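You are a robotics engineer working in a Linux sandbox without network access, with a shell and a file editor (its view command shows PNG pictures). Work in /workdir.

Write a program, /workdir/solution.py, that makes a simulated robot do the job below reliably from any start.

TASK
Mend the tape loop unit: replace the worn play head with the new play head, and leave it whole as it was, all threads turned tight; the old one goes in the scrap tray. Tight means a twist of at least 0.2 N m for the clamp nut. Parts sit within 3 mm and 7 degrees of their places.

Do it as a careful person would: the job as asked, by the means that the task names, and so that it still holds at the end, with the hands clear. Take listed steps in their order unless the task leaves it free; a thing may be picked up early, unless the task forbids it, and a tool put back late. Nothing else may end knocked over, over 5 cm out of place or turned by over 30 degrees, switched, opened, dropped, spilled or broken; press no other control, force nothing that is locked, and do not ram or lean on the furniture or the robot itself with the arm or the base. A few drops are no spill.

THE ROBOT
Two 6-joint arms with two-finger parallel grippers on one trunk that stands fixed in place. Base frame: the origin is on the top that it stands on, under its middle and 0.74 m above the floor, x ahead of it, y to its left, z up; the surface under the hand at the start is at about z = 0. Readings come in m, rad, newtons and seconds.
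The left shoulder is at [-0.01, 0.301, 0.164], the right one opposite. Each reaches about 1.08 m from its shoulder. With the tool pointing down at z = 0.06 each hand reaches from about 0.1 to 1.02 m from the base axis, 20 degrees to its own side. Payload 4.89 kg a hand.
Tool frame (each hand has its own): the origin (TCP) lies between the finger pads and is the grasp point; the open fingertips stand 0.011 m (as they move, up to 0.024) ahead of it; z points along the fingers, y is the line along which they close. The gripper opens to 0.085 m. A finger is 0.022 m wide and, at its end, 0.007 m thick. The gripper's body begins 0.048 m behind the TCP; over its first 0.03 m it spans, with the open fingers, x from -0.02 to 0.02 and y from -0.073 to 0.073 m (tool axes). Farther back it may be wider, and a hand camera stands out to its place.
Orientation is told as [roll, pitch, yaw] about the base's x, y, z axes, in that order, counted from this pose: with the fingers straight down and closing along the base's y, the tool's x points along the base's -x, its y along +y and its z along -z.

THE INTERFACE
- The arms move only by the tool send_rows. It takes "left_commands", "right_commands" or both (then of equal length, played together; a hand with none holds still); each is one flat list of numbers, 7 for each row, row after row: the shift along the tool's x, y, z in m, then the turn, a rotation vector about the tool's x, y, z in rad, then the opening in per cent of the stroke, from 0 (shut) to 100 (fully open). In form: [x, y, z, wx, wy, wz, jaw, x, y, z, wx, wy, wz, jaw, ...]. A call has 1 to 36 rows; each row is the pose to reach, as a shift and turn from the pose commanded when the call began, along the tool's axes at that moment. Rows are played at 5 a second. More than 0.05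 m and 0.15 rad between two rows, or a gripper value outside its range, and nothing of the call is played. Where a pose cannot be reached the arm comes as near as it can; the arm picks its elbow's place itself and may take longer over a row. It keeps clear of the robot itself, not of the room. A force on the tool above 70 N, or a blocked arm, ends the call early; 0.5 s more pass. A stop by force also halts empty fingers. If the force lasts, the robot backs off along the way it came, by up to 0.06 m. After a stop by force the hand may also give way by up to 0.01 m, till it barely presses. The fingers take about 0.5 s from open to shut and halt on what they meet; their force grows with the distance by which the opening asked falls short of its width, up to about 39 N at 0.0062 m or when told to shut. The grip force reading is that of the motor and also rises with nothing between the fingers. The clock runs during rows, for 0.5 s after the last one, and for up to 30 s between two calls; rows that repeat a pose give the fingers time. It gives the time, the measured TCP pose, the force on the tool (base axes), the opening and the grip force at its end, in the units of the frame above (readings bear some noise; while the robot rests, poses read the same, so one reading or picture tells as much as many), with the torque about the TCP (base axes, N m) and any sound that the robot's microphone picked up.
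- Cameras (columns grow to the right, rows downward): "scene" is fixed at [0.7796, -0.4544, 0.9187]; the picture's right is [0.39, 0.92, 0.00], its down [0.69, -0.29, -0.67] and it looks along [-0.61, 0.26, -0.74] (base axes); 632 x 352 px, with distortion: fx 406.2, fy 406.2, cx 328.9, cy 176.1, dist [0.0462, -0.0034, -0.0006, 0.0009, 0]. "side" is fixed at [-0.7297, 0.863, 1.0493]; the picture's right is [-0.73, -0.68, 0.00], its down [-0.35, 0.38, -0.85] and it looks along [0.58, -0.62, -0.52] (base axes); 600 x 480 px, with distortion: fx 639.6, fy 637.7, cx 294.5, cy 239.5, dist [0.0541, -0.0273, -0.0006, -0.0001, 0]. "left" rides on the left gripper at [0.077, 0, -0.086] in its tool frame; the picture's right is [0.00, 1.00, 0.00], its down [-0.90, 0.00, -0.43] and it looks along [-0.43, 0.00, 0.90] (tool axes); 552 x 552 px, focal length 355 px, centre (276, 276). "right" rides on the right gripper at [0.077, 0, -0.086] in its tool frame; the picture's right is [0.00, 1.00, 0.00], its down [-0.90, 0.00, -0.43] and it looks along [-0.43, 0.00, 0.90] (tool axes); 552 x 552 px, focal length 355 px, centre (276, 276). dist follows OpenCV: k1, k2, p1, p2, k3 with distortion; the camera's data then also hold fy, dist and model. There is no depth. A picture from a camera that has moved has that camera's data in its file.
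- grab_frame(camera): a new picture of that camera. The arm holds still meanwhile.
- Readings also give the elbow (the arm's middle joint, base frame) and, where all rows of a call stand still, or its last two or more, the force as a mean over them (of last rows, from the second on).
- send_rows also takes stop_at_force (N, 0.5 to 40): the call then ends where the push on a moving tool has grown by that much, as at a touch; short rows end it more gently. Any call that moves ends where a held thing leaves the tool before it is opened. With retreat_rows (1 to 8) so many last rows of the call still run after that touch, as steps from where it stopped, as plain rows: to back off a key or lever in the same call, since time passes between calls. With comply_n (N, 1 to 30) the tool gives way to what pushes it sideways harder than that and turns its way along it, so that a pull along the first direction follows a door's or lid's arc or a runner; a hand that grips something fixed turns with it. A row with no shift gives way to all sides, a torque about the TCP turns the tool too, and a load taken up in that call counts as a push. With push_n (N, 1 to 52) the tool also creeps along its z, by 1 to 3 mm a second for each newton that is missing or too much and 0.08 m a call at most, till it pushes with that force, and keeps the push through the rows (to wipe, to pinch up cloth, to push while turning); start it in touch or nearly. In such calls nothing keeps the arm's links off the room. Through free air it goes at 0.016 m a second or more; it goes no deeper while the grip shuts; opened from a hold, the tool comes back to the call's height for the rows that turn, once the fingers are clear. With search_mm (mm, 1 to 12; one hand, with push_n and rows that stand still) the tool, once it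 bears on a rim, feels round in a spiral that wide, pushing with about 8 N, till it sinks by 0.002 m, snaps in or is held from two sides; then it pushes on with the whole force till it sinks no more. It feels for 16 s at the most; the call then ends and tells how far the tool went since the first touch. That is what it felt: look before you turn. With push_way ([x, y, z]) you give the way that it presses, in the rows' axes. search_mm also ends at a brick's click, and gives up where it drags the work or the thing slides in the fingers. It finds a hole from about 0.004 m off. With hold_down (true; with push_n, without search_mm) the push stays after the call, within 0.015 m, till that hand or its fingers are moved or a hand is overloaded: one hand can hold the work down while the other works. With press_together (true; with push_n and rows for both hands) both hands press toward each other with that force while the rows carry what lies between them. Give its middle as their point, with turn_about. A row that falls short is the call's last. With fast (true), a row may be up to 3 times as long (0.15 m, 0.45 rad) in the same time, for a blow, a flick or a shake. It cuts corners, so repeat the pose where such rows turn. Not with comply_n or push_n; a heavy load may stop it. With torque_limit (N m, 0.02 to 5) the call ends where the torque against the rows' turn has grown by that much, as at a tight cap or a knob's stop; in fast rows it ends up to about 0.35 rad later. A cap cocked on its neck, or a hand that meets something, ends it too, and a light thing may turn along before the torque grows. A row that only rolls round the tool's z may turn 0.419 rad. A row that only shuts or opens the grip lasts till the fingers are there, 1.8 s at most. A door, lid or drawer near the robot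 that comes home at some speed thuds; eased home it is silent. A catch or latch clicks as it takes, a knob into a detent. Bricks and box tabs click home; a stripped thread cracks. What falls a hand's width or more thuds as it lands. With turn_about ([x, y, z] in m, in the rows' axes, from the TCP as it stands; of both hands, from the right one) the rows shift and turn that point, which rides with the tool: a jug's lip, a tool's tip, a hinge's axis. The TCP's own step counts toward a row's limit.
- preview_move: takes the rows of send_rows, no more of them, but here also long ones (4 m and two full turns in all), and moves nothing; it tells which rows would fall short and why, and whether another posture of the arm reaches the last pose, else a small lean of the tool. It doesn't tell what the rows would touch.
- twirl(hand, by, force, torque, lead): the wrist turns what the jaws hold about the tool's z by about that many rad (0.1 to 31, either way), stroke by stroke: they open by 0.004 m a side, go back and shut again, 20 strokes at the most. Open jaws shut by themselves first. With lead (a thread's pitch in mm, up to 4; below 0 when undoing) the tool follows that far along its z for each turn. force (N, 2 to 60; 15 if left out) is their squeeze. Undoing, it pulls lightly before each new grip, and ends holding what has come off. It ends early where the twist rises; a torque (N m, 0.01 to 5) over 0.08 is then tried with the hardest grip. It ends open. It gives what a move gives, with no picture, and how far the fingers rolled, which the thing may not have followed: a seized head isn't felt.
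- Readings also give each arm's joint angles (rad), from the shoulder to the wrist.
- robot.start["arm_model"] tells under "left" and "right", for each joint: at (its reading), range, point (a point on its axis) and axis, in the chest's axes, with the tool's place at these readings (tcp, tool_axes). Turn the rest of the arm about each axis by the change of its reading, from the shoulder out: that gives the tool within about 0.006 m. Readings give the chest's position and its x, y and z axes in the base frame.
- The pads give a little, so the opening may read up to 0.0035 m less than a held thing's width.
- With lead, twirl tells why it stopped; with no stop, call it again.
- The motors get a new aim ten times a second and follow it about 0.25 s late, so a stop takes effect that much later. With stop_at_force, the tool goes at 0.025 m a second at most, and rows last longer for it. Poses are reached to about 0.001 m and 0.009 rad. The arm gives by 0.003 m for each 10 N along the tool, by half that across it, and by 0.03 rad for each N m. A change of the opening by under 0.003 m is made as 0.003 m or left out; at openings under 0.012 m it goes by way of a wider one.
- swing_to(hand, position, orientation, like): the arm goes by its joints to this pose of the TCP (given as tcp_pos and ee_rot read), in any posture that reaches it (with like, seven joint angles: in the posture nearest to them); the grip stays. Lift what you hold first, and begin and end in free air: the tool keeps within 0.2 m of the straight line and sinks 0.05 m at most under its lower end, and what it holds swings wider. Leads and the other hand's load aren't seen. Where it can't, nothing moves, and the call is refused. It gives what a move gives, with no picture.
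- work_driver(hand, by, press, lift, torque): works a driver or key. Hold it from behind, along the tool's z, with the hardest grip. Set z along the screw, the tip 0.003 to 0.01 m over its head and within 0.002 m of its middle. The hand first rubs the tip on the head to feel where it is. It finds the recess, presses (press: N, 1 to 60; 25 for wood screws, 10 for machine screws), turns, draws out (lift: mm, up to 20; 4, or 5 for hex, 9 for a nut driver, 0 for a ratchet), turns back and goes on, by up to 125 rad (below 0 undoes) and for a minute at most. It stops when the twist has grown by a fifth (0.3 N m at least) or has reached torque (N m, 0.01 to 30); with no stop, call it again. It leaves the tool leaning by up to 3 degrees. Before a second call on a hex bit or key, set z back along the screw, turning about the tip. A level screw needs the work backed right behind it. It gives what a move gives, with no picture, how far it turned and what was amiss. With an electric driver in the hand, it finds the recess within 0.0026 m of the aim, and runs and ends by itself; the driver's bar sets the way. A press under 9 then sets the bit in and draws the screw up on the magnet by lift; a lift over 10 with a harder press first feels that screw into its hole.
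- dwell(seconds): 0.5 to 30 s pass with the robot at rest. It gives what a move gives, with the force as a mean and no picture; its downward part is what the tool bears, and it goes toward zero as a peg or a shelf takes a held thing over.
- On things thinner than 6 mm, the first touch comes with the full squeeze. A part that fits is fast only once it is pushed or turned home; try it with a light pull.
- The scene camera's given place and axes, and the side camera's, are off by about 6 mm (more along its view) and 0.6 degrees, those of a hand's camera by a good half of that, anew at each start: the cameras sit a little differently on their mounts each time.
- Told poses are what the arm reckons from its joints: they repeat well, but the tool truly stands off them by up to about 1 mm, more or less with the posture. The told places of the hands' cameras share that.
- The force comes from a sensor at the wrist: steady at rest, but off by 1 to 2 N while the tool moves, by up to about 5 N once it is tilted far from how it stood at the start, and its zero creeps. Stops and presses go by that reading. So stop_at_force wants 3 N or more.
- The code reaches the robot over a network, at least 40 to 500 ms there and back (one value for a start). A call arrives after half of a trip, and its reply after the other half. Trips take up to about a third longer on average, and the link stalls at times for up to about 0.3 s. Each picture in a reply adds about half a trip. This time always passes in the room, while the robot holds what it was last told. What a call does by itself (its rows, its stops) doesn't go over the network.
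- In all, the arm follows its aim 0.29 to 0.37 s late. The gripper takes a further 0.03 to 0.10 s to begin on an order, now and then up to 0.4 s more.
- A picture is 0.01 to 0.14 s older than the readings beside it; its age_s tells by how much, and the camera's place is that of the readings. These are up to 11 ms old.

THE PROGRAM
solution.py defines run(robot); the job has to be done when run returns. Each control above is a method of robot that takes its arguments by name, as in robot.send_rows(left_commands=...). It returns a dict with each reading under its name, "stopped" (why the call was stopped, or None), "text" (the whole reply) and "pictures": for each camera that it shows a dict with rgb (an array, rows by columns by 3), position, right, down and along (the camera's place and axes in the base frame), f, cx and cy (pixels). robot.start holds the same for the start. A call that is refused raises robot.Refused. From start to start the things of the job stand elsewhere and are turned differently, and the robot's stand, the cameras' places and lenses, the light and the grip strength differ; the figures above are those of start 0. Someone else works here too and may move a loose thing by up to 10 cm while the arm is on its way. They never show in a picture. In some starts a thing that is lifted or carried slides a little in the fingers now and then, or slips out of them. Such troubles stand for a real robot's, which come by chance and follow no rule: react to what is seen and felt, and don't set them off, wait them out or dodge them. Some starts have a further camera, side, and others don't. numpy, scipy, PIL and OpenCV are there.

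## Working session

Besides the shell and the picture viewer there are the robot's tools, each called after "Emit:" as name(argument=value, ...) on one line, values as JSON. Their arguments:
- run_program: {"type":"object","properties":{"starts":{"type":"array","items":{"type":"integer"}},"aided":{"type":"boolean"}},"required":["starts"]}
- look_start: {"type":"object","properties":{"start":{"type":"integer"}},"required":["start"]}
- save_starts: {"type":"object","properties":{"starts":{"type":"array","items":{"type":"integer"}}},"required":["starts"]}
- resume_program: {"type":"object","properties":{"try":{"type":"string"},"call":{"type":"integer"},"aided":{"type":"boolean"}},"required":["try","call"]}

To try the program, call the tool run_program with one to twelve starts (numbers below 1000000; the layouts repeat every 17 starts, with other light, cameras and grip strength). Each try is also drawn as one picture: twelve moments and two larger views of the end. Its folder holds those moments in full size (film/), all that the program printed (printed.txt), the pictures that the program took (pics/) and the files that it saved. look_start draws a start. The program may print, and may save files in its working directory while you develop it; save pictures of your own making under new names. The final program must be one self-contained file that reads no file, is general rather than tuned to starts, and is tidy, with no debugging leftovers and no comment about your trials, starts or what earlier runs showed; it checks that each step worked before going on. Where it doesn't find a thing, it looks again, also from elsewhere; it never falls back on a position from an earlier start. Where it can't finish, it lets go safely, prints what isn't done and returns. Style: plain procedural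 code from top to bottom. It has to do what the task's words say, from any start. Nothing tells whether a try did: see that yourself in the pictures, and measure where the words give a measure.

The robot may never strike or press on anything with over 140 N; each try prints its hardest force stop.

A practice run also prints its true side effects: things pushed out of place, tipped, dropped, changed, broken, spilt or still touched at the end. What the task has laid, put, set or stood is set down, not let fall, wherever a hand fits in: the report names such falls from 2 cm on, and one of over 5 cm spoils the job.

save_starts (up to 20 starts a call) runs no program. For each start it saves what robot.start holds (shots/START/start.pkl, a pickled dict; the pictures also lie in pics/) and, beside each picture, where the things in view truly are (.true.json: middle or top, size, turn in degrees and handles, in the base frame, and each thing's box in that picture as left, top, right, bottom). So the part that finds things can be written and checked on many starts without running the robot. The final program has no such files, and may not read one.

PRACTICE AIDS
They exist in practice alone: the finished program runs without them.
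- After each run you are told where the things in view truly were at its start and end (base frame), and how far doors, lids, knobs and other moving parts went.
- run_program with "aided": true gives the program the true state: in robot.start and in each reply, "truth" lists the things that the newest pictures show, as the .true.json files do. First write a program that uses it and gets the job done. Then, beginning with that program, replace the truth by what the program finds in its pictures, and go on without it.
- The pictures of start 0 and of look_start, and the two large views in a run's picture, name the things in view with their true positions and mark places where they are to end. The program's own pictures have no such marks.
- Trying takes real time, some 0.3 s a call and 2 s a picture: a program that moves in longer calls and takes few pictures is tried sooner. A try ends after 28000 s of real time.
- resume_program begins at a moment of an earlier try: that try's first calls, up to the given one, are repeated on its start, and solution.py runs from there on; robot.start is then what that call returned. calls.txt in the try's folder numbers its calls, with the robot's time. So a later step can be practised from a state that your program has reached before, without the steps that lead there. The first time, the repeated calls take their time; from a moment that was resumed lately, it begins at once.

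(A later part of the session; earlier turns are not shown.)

```bash
cd /workdir && grep -h "fit_in" runs/04[0368]_start*/log.txt runs/031_start*/log.txt | grep search_mm | cut -c1-330 | sed 's/.*search_mm/search_mm/' | awk '{ $1=""; print }' | tail -40 | cut -c1-300; echo; grep -h "press_cover" runs/040_start*/log.txt | grep "push_n" | cut -c1-260 | head -14; echo; grep -h -i "snap" runs/0[34]*_start*/log.txt | grep -v press_cover | cut -c1-300 | head
```

```text
 4} [152.3, 165.2, 148.1] [0.0, 0.12] F [-0.4, -0.5, -1.1] T 0.01 w 24.4 IH [1.0, -0.0, -1.0] y0 t0 the left tool went since the first touch: [-0.0002, 0.0003, -0.008] stopped in row 3 (left hand): it sank and bears again, or is held from two sides; the commanded pose is no
 4} [158.9, 96.1, 213.4] [-0.04, -1.43] F [-0.4, -2.2, 1.9] T 0.02 w 52.4 IH [21.0, 0.0, 5.0] y1 t13 the left tool went since the first touch: [-0.0039, 0.0106, -0.0079]
 4} [160.9, 86.2, 116.4] [0.0, -1.41] F [-0.9, -0.9, 0.1] T -0.52 w 52.8 IH [1.0, 0.0, -2.0] y-1 t0 the left tool went since the first touch: [-0.0002, -0.001, -0.0019]
 4} [151.3, 75.2, 118.8] [-0.0, -1.59] F [-5.3, -0.1, 5.8] T -1.6 w 52.4 IH [-0.0, -0.0, -1.0] y-1 t0 the left tool went since the first touch: [0.0005, 0.0016, -0.0001]
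 4} [209.2, -36.5, 117.3] [0.0, -3.0] F [-0.3, -0.5, 1.4] T -0.01 w 18.0 IH [-0.0, -1.0, -0.0] y0 t0 the left tool went since the first touch: [0.0, 0.0004, -0.0079] stopped in row 3 (left hand): it sank and bears again, or is held from two sides; the commanded pose is now
 4} [214.7, -77.1, 151.4] [-0.0, 0.15] F [-1.5, -0.2, 1.1] T -0.02 w 24.8 IH [0.0, 0.0, 2.0] y0 t0 the left tool went since the first touch: [-0.0002, 0.0002, -0.0005] stopped in row 3 (left hand): it sank and bears again, or is held from two sides; the commanded pose is no
 4} [193.9, 77.4, 148.9] [-0.0, 0.13] F [-0.5, -1.7, 1.0] T -0.01 w 24.8 IH [0.0, -0.0, -1.0] y0 t0 the left tool went since the first touch: [0.0, 0.0002, -0.0004] stopped in row 3 (left hand): it sank and bears again, or is held from two sides; the commanded pose is now
 4} [204.2, 0.4, 118.8] [-0.0, -1.44] F [0.2, -2.9, 0.0] T -0.04 w 52.4 IH [0.0, -0.0, 0.0] y0 t0 the left tool went since the first touch: [0.0, 0.0011, 0.0002] stopped in row 3 (left hand): it sank and bears again, or is held from two sides; the commanded pose is now the
 4} [185.2, 56.3, 116.9] [-0.01, 2.84] F [-0.4, -0.3, 0.6] T -0.01 w 17.9 IH [-1.0, -0.0, 0.0] y0 t1 the left tool went since the first touch: [0.0016, 0.0002, 0.0001] stopped in row 3 (left hand): it sank and bears again, or is held from two sides; the commanded pose is no
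 4} [169.9, 16.3, 149.3] [-0.02, -0.31] F [-0.1, 0.1, 1.2] T -0.01 w 24.8 IH [-1.0, 0.0, -0.0] y0 t0 the left tool went since the first touch: [-0.0003, 0.0001, -0.0004] stopped in row 3 (left hand): it sank and bears again, or is held from two sides; the commanded pose is
 4} [216.0, 165.2, 149.4] [-0.01, -0.31] F [-0.2, -0.6, 0.7] T -0.01 w 24.8 IH [-0.0, 0.0, -0.0] y0 t0 the left tool went since the first touch: [0.0, 0.0001, -0.0006] stopped in row 3 (left hand): it sank and bears again, or is held from two sides; the commanded pose is no
 4} [194.7, 89.6, 118.6] [-0.0, 1.27] F [-8.4, 8.0, 10.1] T 0.62 w 52.4 IH [0.0, -0.0, -1.0] y0 t1 the left tool went since the first touch: [0.0011, 0.0, -0.0004]
 4} [209.5, 64.3, 117.3] [0.01, 3.07] F [0.1, 0.2, 0.6] T 0.03 w 18.2 IH [1.0, 0.0, 0.0] y0 t1 the left tool went since the first touch: [-0.0016, 0.001, 0.0001] stopped in row 3 (left hand): it sank and bears again, or is held from two sides; the commanded pose is now the
 4} [217.7, 177.4, 149.0] [-0.01, -0.05] F [0.7, 0.6, 1.2] T 0.03 w 24.4 IH [-0.0, -0.0, -0.0] y0 t0 the left tool went since the first touch: [-0.0002, 0.0002, -0.0006] stopped in row 3 (left hand): it sank and bears again, or is held from two sides; the commanded pose is
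 4} [212.0, 100.2, 119.4] [-0.0, -1.64] F [2.5, -0.8, 1.0] T -0.01 w 52.1 IH [0.0, -0.0, 0.0] y-0 t0 the left tool went since the first touch: [-0.0009, 0.0009, 0.0004] stopped in row 3 (left hand): it sank and bears again, or is held from two sides; the commanded pose is n
 4} [190.0, 154.9, 149.5] [0.0, -0.23] F [-0.2, -0.3, -0.4] T 0.01 w 24.8 IH [-0.0, 0.0, -0.0] y0 t0 the left tool went since the first touch: [-0.0009, -0.0001, -0.0073] stopped in row 3 (left hand): it sank and bears again, or is held from two sides; the commanded pose is
 4} [172.6, 79.1, 119.1] [0.0, -1.82] F [-2.8, 0.3, -4.0] T 0.88 w 52.4 IH [-0.0, 0.0, -1.0] y0 t0 the left tool went since the first touch: [0.0005, 0.0002, 0.0005]
 4} [227.8, 37.0, 149.0] [0.0, 0.18] F [0.2, 0.3, 0.2] T 0.0 w 24.4 IH [-0.0, 0.0, -0.0] y0 t0 the left tool went since the first touch: [0.0002, 0.0003, -0.0005] stopped in row 3 (left hand): it sank and bears again, or is held from two sides; the commanded pose is now the
 4} [197.8, 190.1, 149.3] [-0.0, 0.2] F [-0.2, 0.2, -0.1] T 0.01 w 24.8 IH [0.0, 0.0, -0.0] y0 t0 the left tool went since the first touch: [0.0001, 0.0003, -0.0007] stopped in row 3 (left hand): it sank and bears again, or is held from two sides; the commanded pose is now t
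 4} [185.4, -145.9, 117.3] [0.0, -3.07] F [0.2, -0.2, 1.1] T 0.01 w 18.0 IH [0.0, -1.0, 0.0] y-0 t0 the left tool went since the first touch: [-0.0006, 0.0002, -0.0076] stopped in row 3 (left hand): it sank and bears again, or is held from two sides; the commanded pose is no
 4} [183.5, -109.1, 118.7] [-0.01, -1.51] F [1.5, -0.9, 0.2] T 0.09 w 52.0 IH [1.0, -1.0, -0.0] y0 t0 the left tool went since the first touch: [-0.0015, 0.0009, -0.0025] stopped in row 3 (left hand): it sank and bears again, or is held from two sides; the commanded pose is
 4} [203.1, 87.0, 117.0] [0.0, -3.14] F [1.0, -0.3, 0.3] T 0.03 w 17.8 IH [-0.0, 0.0, -0.0] y-0 t0 the left tool went since the first touch: [-0.0011, 0.0001, -0.0077] stopped in row 3 (left hand): it sank and bears again, or is held from two sides; the commanded pose is now
 4} [204.1, 45.9, 148.9] [-0.0, 0.01] F [1.0, -0.8, 0.6] T 0.02 w 24.8 IH [0.0, 0.0, -0.0] y0 t0 the left tool went since the first touch: [-0.0001, 0.0003, -0.0004] stopped in row 3 (left hand): it sank and bears again, or is held from two sides; the commanded pose is now t
 4} [202.5, 201.6, 149.6] [0.0, 0.01] F [0.2, -0.9, 0.9] T 0.03 w 24.8 IH [-0.0, 0.0, -0.0] y0 t0 the left tool went since the first touch: [-0.0008, 0.0005, -0.0074] stopped in row 3 (left hand): it sank and bears again, or is held from two sides; the commanded pose is now
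 4} [203.5, 124.0, 118.4] [0.0, -1.55] F [8.1, 1.8, 5.0] T -1.41 w 52.5 IH [-0.0, -1.0, -1.0] y-0 t0 the left tool went since the first touch: [-0.0006, 0.0002, -0.0005]
 4} [161.2, 21.6, 148.1] [0.01, -0.02] F [-0.4, -0.9, 1.3] T 0.05 w 24.8 IH [-2.0, -0.0, -1.0] y0 t0 the left tool went since the first touch: [0.0007, 0.0, -0.0012] stopped in row 3 (left hand): it sank and bears again, or is held from two sides; the commanded pose is now t
 4} [166.9, 177.2, 149.3] [-0.01, -0.03] F [-0.9, 0.1, 0.4] T 0.04 w 24.8 IH [-1.0, -0.0, -0.0] y0 t0 the left tool went since the first touch: [-0.0006, -0.0003, -0.0007] stopped in row 3 (left hand): it sank and bears again, or is held from two sides; the commanded pose is
 4} [165.3, 100.7, 118.3] [-0.01, -1.6] F [-0.1, -0.8, 1.0] T -0.03 w 52.1 IH [-0.0, 1.0, -0.0] y-0 t0 the left tool went since the first touch: [0.0005, 0.0012, -0.0001] stopped in row 3 (left hand): it sank and bears again, or is held from two sides; the commanded pose is
 4} [205.8, 126.1, 133.2] [-0.01, -1.5] F [-0.4, -1.1, 0.3] T 0.04 w 18.0 IH [-1.0, 0.0, -1.0] y-0 t0 the left tool went since the first touch: [-0.0003, 0.0022, -0.0004] stopped in row 3 (left hand): it sank and bears again, or is held from two sides; the commanded pose is
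 4} [198.6, 201.5, 146.0] [-0.01, 0.07] F [0.5, -1.2, 0.9] T 0.06 w 24.9 IH [-1.0, 0.0, -4.0] y0 t0 the left tool went since the first touch: [-0.0011, -0.0001, -0.0039] stopped in row 3 (left hand): it sank and bears again, or is held from two sides; the commanded pose is n
 4} [192.2, -1.0, 117.1] [0.0, -0.31] F [-0.3, -0.2, 0.2] T 0.03 w 17.9 IH [-1.0, 0.0, -0.0] y-0 t0 the left tool went since the first touch: [-0.0001, 0.0002, -0.0077] stopped in row 3 (left hand): it sank and bears again, or is held from two sides; the commanded pose is no
 4} [202.5, 31.8, 118.8] [0.0, -1.88] F [0.3, 1.2, 1.4] T 0.0 w 52.0 IH [1.0, 0.0, -0.0] y-0 t0 the left tool went since the first touch: [-0.0008, -0.0011, 0.0001] stopped in row 3 (left hand): it sank and bears again, or is held from two sides; the commanded pose is now th
 4} [201.2, -0.3, 148.8] [-0.01, -0.17] F [-0.5, 0.0, 0.0] T 0.03 w 24.4 IH [-1.0, -0.0, -0.0] y0 t0 the left tool went since the first touch: [-0.0004, 0.0002, -0.0003] stopped in row 3 (left hand): it sank and bears again, or is held from two sides; the commanded pose is n
 4} [214.0, 75.2, 119.0] [0.0, -1.75] F [1.1, 0.4, 0.5] T -0.03 w 52.0 IH [1.0, 1.0, 0.0] y0 t0 the left tool went since the first touch: [-0.0011, -0.0001, 0.0003] stopped in row 3 (left hand): it sank and bears again, or is held from two sides; the commanded pose is now th
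 4} [165.3, 51.6, 117.6] [-0.0, 0.12] F [-0.1, 0.5, -0.3] T 0.01 w 18.0 IH [0.0, 0.0, 0.0] y-0 t0 the left tool went since the first touch: [0.0, 0.0001, -0.0075] stopped in row 3 (left hand): it sank and bears again, or is held from two sides; the commanded pose is now the
 4} [150.8, 165.6, 149.4] [0.0, 0.12] F [-0.4, 0.2, 0.0] T 0.01 w 24.8 IH [-0.0, -1.0, -0.0] y0 t0 the left tool went since the first touch: [-0.0008, 0.0011, -0.0082] stopped in row 3 (left hand): it sank and bears again, or is held from two sides; the commanded pose is now
 4} [160.3, 87.9, 118.6] [-0.0, -1.45] F [-0.4, -0.3, 0.7] T 0.02 w 52.1 IH [1.0, -0.0, -0.0] y-0 t0 the left tool went since the first touch: [-0.0006, 0.0014, -0.0026] stopped in row 3 (left hand): it sank and bears again, or is held from two sides; the commanded pose is n
 4} [152.4, 37.6, 118.6] [0.01, -0.03] F [-0.3, 0.3, 0.2] T -0.02 w 18.1 IH [1.0, 0.0, 2.0] y-0 t0 the left tool went since the first touch: [0.0009, -0.0012, -0.0004] stopped in row 3 (left hand): it sank and bears again, or is held from two sides; the commanded pose is now
 4} [149.5, -3.7, 149.2] [-0.01, -0.03] F [-0.3, 0.3, 0.9] T -0.02 w 24.8 IH [0.0, 1.0, -0.0] y0 t0 the left tool went since the first touch: [-0.0001, -0.0001, -0.0003] stopped in row 3 (left hand): it sank and bears again, or is held from two sides; the commanded pose is n
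 4} [154.0, 152.4, 149.6] [-0.0, -0.03] F [-0.2, 0.7, 0.9] T -0.01 w 24.8 IH [-0.0, 0.0, 0.0] y0 t0 the left tool went since the first touch: [-0.0001, -0.0001, -0.0002] stopped in row 3 (left hand): it sank and bears again, or is held from two sides; the commanded pose is n

433 t1021 push<press_cover<refit 12 {'push_n': 25} [205.7, -0.5, 161.1] [0.01, -1.42] F [-0.6, 6.8, 25.5] T -0.01 w 0.0  heard: snap
453 t918 push<press_cover<refit 12 {'push_n': 25} [193.2, 90.9, 160.7] [0.0, -1.86] F [-3.9, 4.7, 26.2] T -0.03 w 0.0  heard: snap
414 t893 push<press_cover<refit 12 {'push_n': 25} [186.6, 33.2, 160.4] [0.0, -1.55] F [-4.9, 6.6, 26.8] T 0.04 w 0.0  heard: snap
416 t848 push<press_cover<refit 12 {'push_n': 25} [213.7, 98.0, 164.9] [-0.0, -1.64] F [-2.0, 1.0, 25.5] T 0.02 w 0.0  
418 t852 push<press_cover<refit 12 {'push_n': 38} [214.0, 97.9, 164.8] [-0.0, -1.64] F [-3.4, 3.3, 37.7] T 0.0 w 0.0  
420 t857 push<press_cover<refit 12 {'push_n': 50} [214.7, 97.8, 164.5] [-0.0, -1.64] F [-3.9, 3.5, 48.3] T 0.01 w 0.0  
444 t900 push<press_cover<refit 12 {'push_n': 25} [213.7, 98.3, 165.0] [0.0, -1.63] F [-1.6, 3.7, 25.6] T 0.02 w 0.0  
446 t904 push<press_cover<refit 12 {'push_n': 38} [213.9, 98.4, 164.9] [0.0, -1.63] F [-3.6, 3.4, 37.7] T -0.01 w 0.0  
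448 t908 push<press_cover<refit 12 {'push_n': 50} [214.5, 97.9, 164.8] [0.0, -1.63] F [-3.1, 4.7, 48.9] T 0.0 w 0.0  
472 t951 push<press_cover<refit 12 {'push_n': 25} [212.9, 98.1, 161.2] [0.0, -1.64] F [-3.0, 3.4, 24.3] T -0.01 w 0.0  heard: snap
448 t926 push<press_cover<refit 12 {'push_n': 25} [148.9, 73.2, 161.0] [-0.0, -1.47] F [-4.4, 5.0, 25.6] T 0.03 w 0.0  heard: snap
427 t838 push<press_cover<refit 12 {'push_n': 25} [172.2, 78.3, 160.8] [-0.0, -1.8] F [-3.9, 6.8, 24.1] T -0.01 w 0.0  heard: snap
405 t791 push<press_cover<refit 12 {'push_n': 25} [212.9, 112.4, 161.1] [-0.0, -1.38] F [-1.1, 4.8, 24.7] T 0.01 w 0.0  heard: snap
410 t876 push<press_cover<refit 12 {'push_n': 25} [200.4, 49.8, 161.4] [0.0, -1.57] F [-6.8, 6.3, 25.2] T 0.0 w 0.0  heard: snap

####  Trying again, as the cover did not snap home.
####  Trying again, as the cover did not snap home.
103 t170 set_opening<grasp<grasp 1  [151.4, 74.2, 117.1] [0.0, -1.61] F [-0.6, 1.2, 1.9] T -0.13 w 52.1  heard: snap
```

View /workdir/runs/050_start312/film.png

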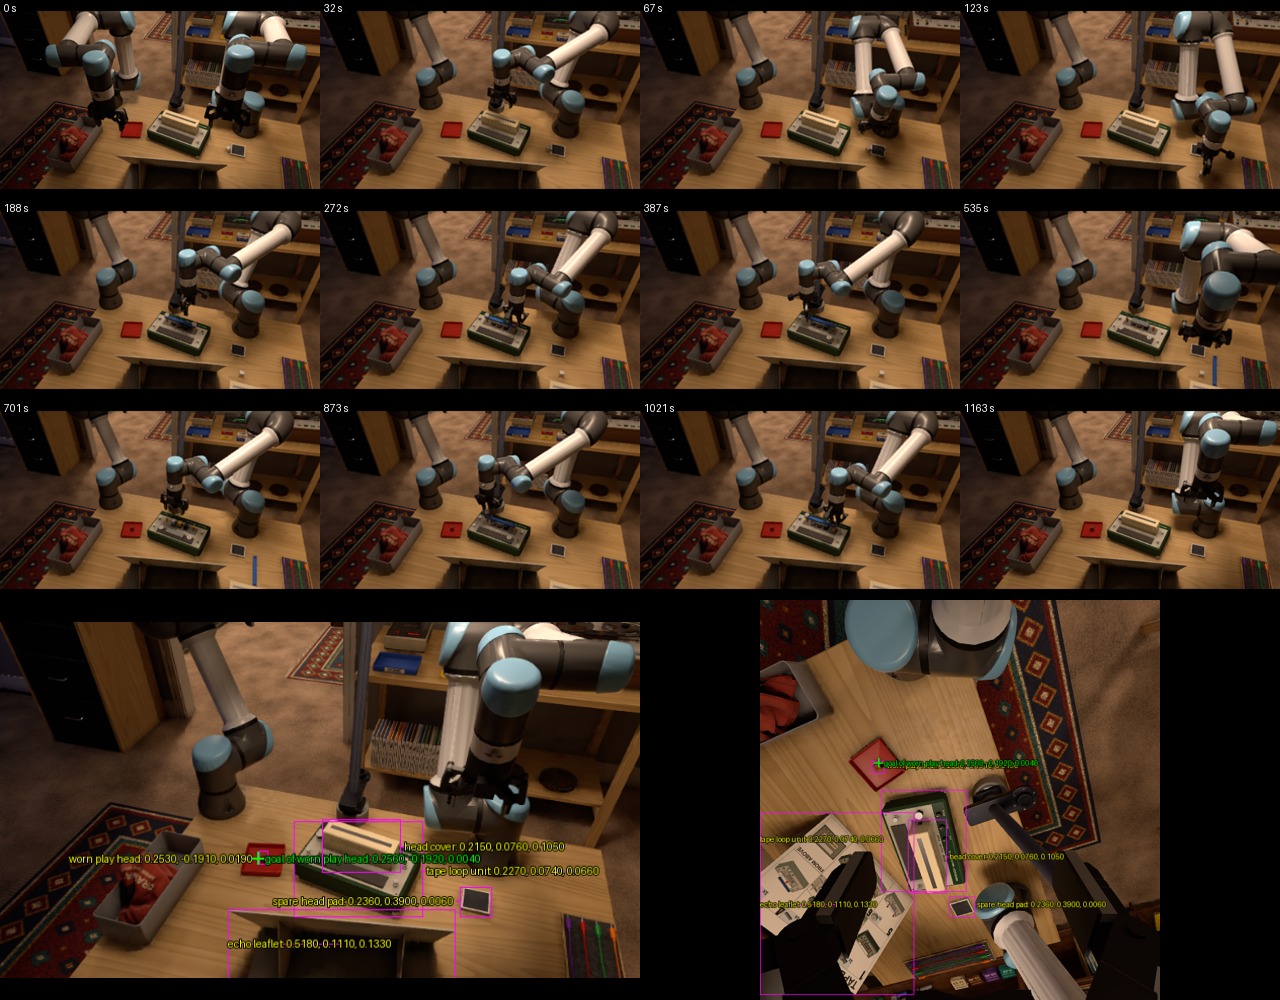

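```bash
cd /workdir && awk '{printf "%s:%s:%s ",$1,$2,substr($4,1,1)} /grab/{print ""}' runs/050_start312/calls.txt | cut -c1-420; ls runs/050_start312/pics | grep png | tr '\n' ' '; grep -h "held thing left" runs/0[34]*_start*/log.txt | grep -i "trying" | wc -l;  grep -h -B3 "Trying again, as a move ended early: stopped in row .* the held thing left" runs/0[234]*_start*/log.txt | cut -c1-280 | head -40
```

```text
1:4.6:s 2:5.2:p 3:7.2:s 4:7.6:g 
5:8.4:p 6:10.7:s 7:11.2:g 
8:11.9:p 9:14.9:s 10:15.4:g 
11:16.2:p 12:18.8:s 13:19.4:g 
14:21.6:p 15:25.5:s 16:26.0:g 
17:27.0:p 18:31.4:s 19:32.0:g 
20:33.0:p 21:37.5:s 22:37.9:g 
23:38.7:p 24:43.1:s 25:43.7:g 
26:49.6:p 27:56.0:s 28:56.5:g 
29:57.3:p 30:60.1:s 31:60.6:g 
32:62.0:p 33:62.5:p 34:63.0:p 35:63.8:p 36:64.3:p 37:64.7:p 38:66.1:p 39:66.7:p 40:67.4:p 41:67.9:p 42:68.3:p 43:68.8:p 44:69.4:p 45:69.9:p 46:70.4:p 47:71.0:p 48:71.5:p 49:72.1:p 50:72.7:p 51:73.2:p 52:73.8:p 53:74.4:p 54:74.9:p 55:75.4:p 56:76.0:p 57:79.4:s 58:79.8:g 
59:81.7:s 60:85.1:s 61:86.9:s 62:88.9:s 63:91.4:s 64:93.9:p 65:98.1:s 66:99.6:s 67:102.5:s 68:104.2:s 69:106.0:s 70:106.7:p 71:111.5:s 72:112.0:g 
73:112.8:p 74:115.6:s 75:116.0:g 
76:117.3:p 77:122.6:s 78:123.1:g 
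79:123.9:p 80:127.8:s 81:128.5:g 
82:130.4:s 83:134.5:s 84:136.8:s 85:139.4:s 86:143.3:s 87:144.8:p 88:153.3:s 89:159.2:s 90:160.8:s 91:164.8:s 92:166.8:s 93:169.0:s 94:169.7:p 95:176.1:s 96:176.6:g 
97:177.4:p 98:181.8:s 99:182.4:g 
100:183.2:p 101:187.6:s 102:188.1:g 
103:188.9:p 104:193.2:s 105:193.7:g 
106:194.5:p 107:201.6:s 108:202.2:g 
109:203.0:p 110:205.6:s 111:206.1:g 
112:206.8:p 113:209.8:s 114:210.3:g 
115:211.0:p 116:213.3:s 117:213.8:g 
118:214.7:p 119:218.8:s 120:219.3:g 
121:222.0:s 122:225.4:s 123:226.9:s 124:229.9:s 125:231.4:s 126:235.6:s 127:240.6:s 128:242.2:s 129:246.5:s 130:251.1:s 131:252.7:s 132:256.8:s 133:261.4:s 134:262.9:s 135:267.1:s 136:271.9:s 137:273.7:s 138:277.9:s 139:282.9:s 140:284.7:s 141:288.9:s 142:290.2:s 143:291.6:s 144:296.2:s 145:298.0:s 146:302.1:s 147:303.6:s 148:306.1:s 149:307.8:s 150:308.5:p 151:314.4:s 152:316.0:s 153:318.6:s 154:320.7:s 155:322.5:s 
159:328.8:s 160:332.2:s 161:333.9:s 162:337.1:s 163:338.6:s 164:342.7:s 165:347.9:s 166:349.8:s 167:354.0:s 168:358.6:s 169:360.3:s 170:364.6:s 171:369.6:s 172:371.4:s 173:375.5:s 174:380.6:s 175:382.3:s 176:386.5:s 177:391.6:s 178:393.3:s 179:397.5:s 180:398.9:s 181:400.2:s 182:405.2:s 183:407.0:s 184:411.1:s 185:412.5:s 186:415.0:s 187:416.7:s 188:417.5:p 189:422.8:s 190:424.3:s 191:426.8:s 192:428.9:s 193:430.6:s 
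197:438.7:s 198:442.0:s 199:443.6:s 200:445.6:s 201:448.1:s 202:449.5:s 203:451.0:s 204:452.4:s 205:453.0:p 206:455.1:s 207:455.5:g 
208:457.4:s 209:460.6:s 210:462.2:s 211:464.2:s 212:466.8:s 213:468.9:s 214:470.4:p 215:478.8:s 216:483.6:s 217:485.2:s 218:487.9:s 219:489.9:s 220:491.4:s 221:492.1:p 222:496.6:s 223:497.1:g 
224:497.9:p 225:502.4:s 226:502.8:g 
227:503.6:p 228:508.0:s 229:508.6:g 
230:509.4:p 231:513.8:s 232:514.4:g 
233:515.1:p 234:522.1:s 235:522.7:g 
236:523.6:p 237:526.1:s 238:526.6:g 
239:527.3:p 240:530.3:s 241:530.8:g 
242:531.6:p 243:534.0:s 244:534.5:g 
245:535.3:p 246:539.7:s 247:540.2:g 
248:542.1:s 249:545.2:s 250:547.5:s 251:548.9:s 252:551.4:s 253:553.1:s 254:553.8:p 255:556.6:s 256:558.2:s 257:561.6:s 258:563.1:s 259:565.1:s 260:565.8:p 261:572.6:s 262:573.1:g 
263:573.9:p 264:578.3:s 265:578.8:g 
266:579.7:p 267:584.0:s 268:584.5:g 
269:585.3:p 270:589.7:s 271:590.2:g 
272:591.0:p 273:597.9:s 274:598.5:g 
275:599.2:p 276:601.7:s 277:602.3:g 
278:603.1:p 279:606.1:s 280:606.5:g 
281:607.4:p 282:609.7:s 283:610.2:g 
284:611.0:p 285:615.5:s 286:616.0:g 
287:618.5:s 288:622.2:s 289:623.7:s 290:625.9:s 291:628.4:s 292:630.3:s 293:631.1:p 294:638.2:s 295:638.8:g 
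296:640.7:s 297:647.0:s 298:649.0:s 299:650.8:s 300:651.5:p 301:657.7:s 302:658.2:g 
303:660.1:s 304:663.2:s 305:664.8:s 306:666.9:s 307:668.8:s 308:669.5:p 309:677.8:s 310:680.6:s 311:681.1:g 
312:682.9:s 313:685.9:s 314:689.6:s 315:690.9:s 316:693.4:s 317:694.9:s 318:696.9:s 319:699.2:s 320:701.2:s 321:701.7:g 
322:702.6:p 323:707.0:s 324:707.5:g 
325:709.3:s 326:712.5:s 327:714.7:s 328:716.7:s 329:718.9:s 330:719.6:p 331:722.3:s 332:722.8:g 
333:724.7:s 334:727.8:s 335:730.2:s 336:731.6:s 337:734.0:s 338:735.8:s 339:737.8:s 340:738.3:g 
341:739.2:p 342:743.6:s 343:744.1:g 
344:744.9:p 345:747.4:s 346:747.9:g 
347:748.7:p 348:751.5:s 349:752.0:g 
350:753.1:p 351:756.2:s 352:756.7:g 
353:759.2:s 354:762.3:s 355:763.9:s 356:765.9:s 357:767.7:s 358:768.4:p 359:776.9:s 360:781.8:s 361:782.2:g 
362:784.1:s 363:787.0:s 364:793.8:s 365:795.2:s 366:797.7:s 367:799.2:s 368:802.0:s 369:803.6:s 370:805.7:s 371:806.2:g 
372:807.2:p 373:814.0:s 374:814.5:g 
375:815.4:p 376:819.8:s 377:820.2:g 
378:821.1:p 379:825.5:s 380:826.1:g 
381:827.0:p 382:831.4:s 383:831.8:g 
384:832.6:p 385:839.7:s 386:840.2:g 
387:841.0:p 388:843.6:s 389:844.2:g 
390:845.0:p 391:847.9:s 392:848.4:g 
393:849.1:p 394:851.5:s 395:852.0:g 
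396:852.9:p 397:857.2:s 398:857.7:g 
399:859.6:s 400:862.7:s 401:864.5:s 402:866.5:s 403:868.2:s 404:868.9:p 405:873.1:s 406:873.6:g 
407:875.5:s 408:878.1:s 409:881.5:s 410:882.9:s 411:885.5:s 412:887.0:s 413:891.4:s 414:896.0:s 415:897.6:s 416:902.6:s 417:907.2:s 418:908.7:s 419:914.9:s 420:919.4:s 421:921.0:s 422:926.1:s 423:931.1:s 424:932.7:s 425:937.0:s 426:941.5:s 427:943.1:s 428:951.8:s 429:953.5:s 430:958.3:s 431:959.8:s 432:965.3:s 433:966.9:s 434:968.4:s 435:970.2:s 436:971.5:s 437:972.0:g 
438:972.9:p 439:975.7:s 440:976.2:g 
441:978.0:s 442:981.6:s 443:983.1:s 444:985.2:s 445:987.0:s 446:987.6:p 447:991.2:s 448:991.6:g 
449:993.4:s 450:996.1:s 451:1000.4:s 452:1001.8:s 453:1004.7:s 454:1006.3:s 455:1010.8:s 456:1015.3:s 457:1016.8:s 458:1021.5:s 459:1026.0:s 460:1027.5:s 461:1032.3:s 462:1036.9:s 463:1038.4:s 464:1043.9:s 465:1048.5:s 466:1050.1:s 467:1054.3:s 468:1058.8:s 469:1060.4:s 470:1069.6:s 471:1071.4:s 472:1075.9:s 473:1077.5:s 474:1082.9:s 475:1084.3:s 476:1085.8:s 477:1087.7:s 478:1089.5:s 479:1090.0:g 
480:1090.8:p 481:1094.8:s 482:1095.3:g 
483:1097.2:s 484:1101.2:s 485:1103.5:s 486:1106.0:s 487:1106.7:p 488:1115.1:s 489:1120.8:s 490:1121.4:g 
491:1123.2:s 492:1130.9:s 493:1135.8:s 494:1137.3:s 495:1139.2:s 496:1141.5:s 497:1142.9:s 498:1143.4:g 
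499:1145.7:s 500:1147.0:s 501:1149.9:s 502:1153.4:s 503:1154.8:s 504:1156.5:s 505:1158.0:s 506:1158.6:p 507:1162.9:s 
000_left.png 000_right.png 000_scene.png 000_side.png 005_left.png 009_left.png 012_left.png 016_left.png 020_left.png 024_left.png 029_left.png 033_left.png 038_left.png 041_left.png 072_left.png 091_left.png 094_left.png 098_left.png 101_left.png 121_left.png 124_left.png 128_left.png 131_left.png 135_left.png 138_left.png 141_left.png 145_left.png 148_left.png 193_left.png 236_left.png 248_left.png 265_left.png 268_left.png 272_left.png 275_left.png 278_left.png 281_left.png 284_left.png 287_left.png 291_left.png 307_left.png 310_left.png 313_left.png 316_left.png 320_left.png 323_left.png 326_left.png 329_left.png 332_left.png 342_left.png 349_left.png 359_left.png 370_left.png 373_left.png 381_left.png 389_left.png 393_left.png 396_left.png 399_left.png 402_left.png 412_left.png 422_left.png 425_left.png 428_left.png 432_left.png 435_left.png 438_left.png 441_left.png 444_left.png 447_left.png 450_left.png 459_left.png 492_left.png 495_left.png 503_left.png 536_left.png 539_left.png 547_left.png 556_left.png 8
261 t477 move<line_up<lies_upside_down 2  [335.2, 220.5, 118.3] [0.0, -0.79] F [-0.4, -0.3, 0.1] T 0.01 w 40.3  
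262 t481 move<lies_upside_down<lies_upside_down 17 {'stop_at_force': 6} [335.5, 220.4, 34.1] [0.0, -0.79] F [-0.1, 0.4, 0.4] T 0.02 w 40.3  
263 t483 set_opening<lies_upside_down<lies_upside_down 1  [335.8, 220.0, 37.4] [0.0, -0.79] F [-0.3, 0.0, 0.2] T 0.01 w 18.8  stopped in row 1 (left hand): the held thing left the tool; the commanded pose is now the measured one
####  Trying again, as a move ended early: stopped in row 1 (left hand): the held thing left the tool; the commanded pose is now the measured one.
--
1408 t2211 move<line_up<lies_upside_down 2  [351.3, 206.4, 117.7] [0.0, -0.96] F [-0.1, 0.7, 0.0] T 0.03 w 40.8  hardest press of base, trunk or arm so far: 73 N stops so far: 1
1409 t2215 move<lies_upside_down<lies_upside_down 17 {'stop_at_force': 6} [351.5, 206.4, 33.8] [0.0, -0.96] F [-1.2, 1.4, -0.3] T 0.03 w 40.8  hardest press of base, trunk or arm so far: 73 N stops so far: 1
1410 t2217 set_opening<lies_upside_down<lies_upside_down 1  [351.5, 206.5, 36.7] [-0.0, -0.96] F [-0.7, 0.3, 1.3] T 0.01 w 17.5  hardest press of base, trunk or arm so far: 73 N stops so far: 1 stopped in row 1 (left hand): the held thing left the tool; the commanded pose is now 
####  Trying again, as a move ended early: stopped in row 1 (left hand): the held thing left the tool; the commanded pose is now the measured one.
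--
160 t262 move<line_up<lies_upside_down 2  [197.1, 161.1, 163.2] [-0.0, -0.25] F [-0.6, -0.1, -0.2] T -0.02 w 40.9  
161 t264 move<lies_upside_down<lies_upside_down 10 {'stop_at_force': 6} [196.7, 161.7, 115.0] [-0.0, -0.25] F [-0.6, -1.1, 0.1] T 0.0 w 40.9  
162 t266 set_opening<lies_upside_down<lies_upside_down 1  [197.0, 161.6, 118.4] [-0.0, -0.25] F [-0.9, 0.3, 2.2] T -0.02 w 17.7  stopped in row 1 (left hand): the held thing left the tool; the commanded pose is now the measured one
####  Trying again, as a move ended early: stopped in row 1 (left hand): the held thing left the tool; the commanded pose is now the measured one.
--
199 t344 move<line_up<lies_upside_down 2  [559.5, 399.7, 76.3] [0.0, 0.0] F [-0.6, 0.1, 0.0] T -0.01 w 40.7  
200 t346 move<lies_upside_down<lies_upside_down 9 {'stop_at_force': 6} [559.7, 400.1, 34.1] [0.0, 0.0] F [-0.5, -0.2, 0.3] T 0.01 w 40.7  
201 t348 set_opening<lies_upside_down<lies_upside_down 1  [560.2, 400.3, 36.7] [0.0, 0.0] F [-0.7, -0.5, 0.9] T 0.01 w 17.9  stopped in row 1 (left hand): the held thing left the tool; the commanded pose is now the measured one
####  Trying again, as a move ended early: stopped in row 1 (left hand): the held thing left the tool; the commanded pose is now the measured one.
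--
206 t353 move<line_up<lies_upside_down 2  [559.9, 403.5, 76.1] [-0.0, 0.0] F [0.0, -0.2, -0.1] T -0.01 w 40.7  
207 t356 move<lies_upside_down<lies_upside_down 9 {'stop_at_force': 6} [560.0, 403.6, 33.8] [-0.0, 0.0] F [0.0, -0.2, 0.1] T 0.02 w 40.7  
208 t358 set_opening<lies_upside_down<lies_upside_down 1  [560.6, 403.1, 36.9] [0.0, 0.0] F [-0.4, 0.1, 1.1] T -0.01 w 17.7  stopped in row 1 (left hand): the held thing left the tool; the commanded pose is now the measured one
####  Trying again, as a move ended early: stopped in row 1 (left hand): the held thing left the tool; the commanded pose is now the measured one.
--
60 t98 set_opening<grasp<take 1  [194.2, 91.5, 116.9] [0.0, -1.87] F [3.0, 0.2, 1.1] T -0.01 w 52.4  
61 t100 move<take<remove 7  [193.0, 91.8, 128.6] [0.0, -1.87] F [0.1, -0.6, -1.2] T -0.01 w 52.4 IH [-1.0, 0.0, -1.0] y0 t0 heard: pop
62 t103 move<rise<take 14  [192.7, 91.6, 192.1] [0.0, -1.87] F [0.6, 0.1, -0.3] T 0.0 w 37.6 IH [-0.0, 1.0, 74.0] y-1 t0 stopped in row 11 (left hand): the held thing left the tool; the commanded pose is now the measured one
####  Trying again, as a move ended early: stopped in row 11 (left hand): the held thing left the tool; the commanded pose is now the measured one.
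--
724 t1375 move<line_up<lies_upside_down 2  [347.6, 328.8, 118.3] [-0.0, -0.79] F [-0.2, 0.2, -0.8] T -0.02 w 41.3  
725 t1380 move<lies_upside_down<lies_upside_down 17 {'stop_at_force': 6} [348.4, 328.7, 34.3] [-0.0, -0.79] F [-0.3, 0.5, 0.0] T -0.01 w 41.3  
726 t1381 set_opening<lies_upside_down<lies_upside_down 1  [348.9, 329.0, 36.1] [-0.0, -0.79] F [-0.4, 0.6, 0.3] T 0.0 w 17.9  stopped in row 1 (left hand): the held thing left the tool; the commanded pose is now the measured one
####  Trying again, as a move ended early: stopped in row 1 (left hand): the held thing left the tool; the commanded pose is now the measured one.
--
731 t1388 move<line_up<lies_upside_down 2  [348.9, 330.0, 117.7] [0.0, -0.79] F [-0.5, 0.3, -1.3] T 0.0 w 41.6  
732 t1393 move<lies_upside_down<lies_upside_down 17 {'stop_at_force': 6} [349.2, 330.0, 34.3] [-0.0, -0.79] F [-0.8, 0.3, -0.7] T -0.01 w 41.6  
733 t1394 set_opening<lies_upside_down<lies_upside_down 1  [349.4, 330.5, 36.3] [-0.0, -0.79] F [-0.2, 0.1, 0.2] T 0.0 w 17.6  stopped in row 1 (left hand): the held thing left the tool; the commanded pose is now the measured one
####  Trying again, as a move ended early: stopped in row 1 (left hand): the held thing left the tool; the commanded pose is now the measured one.
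--
```

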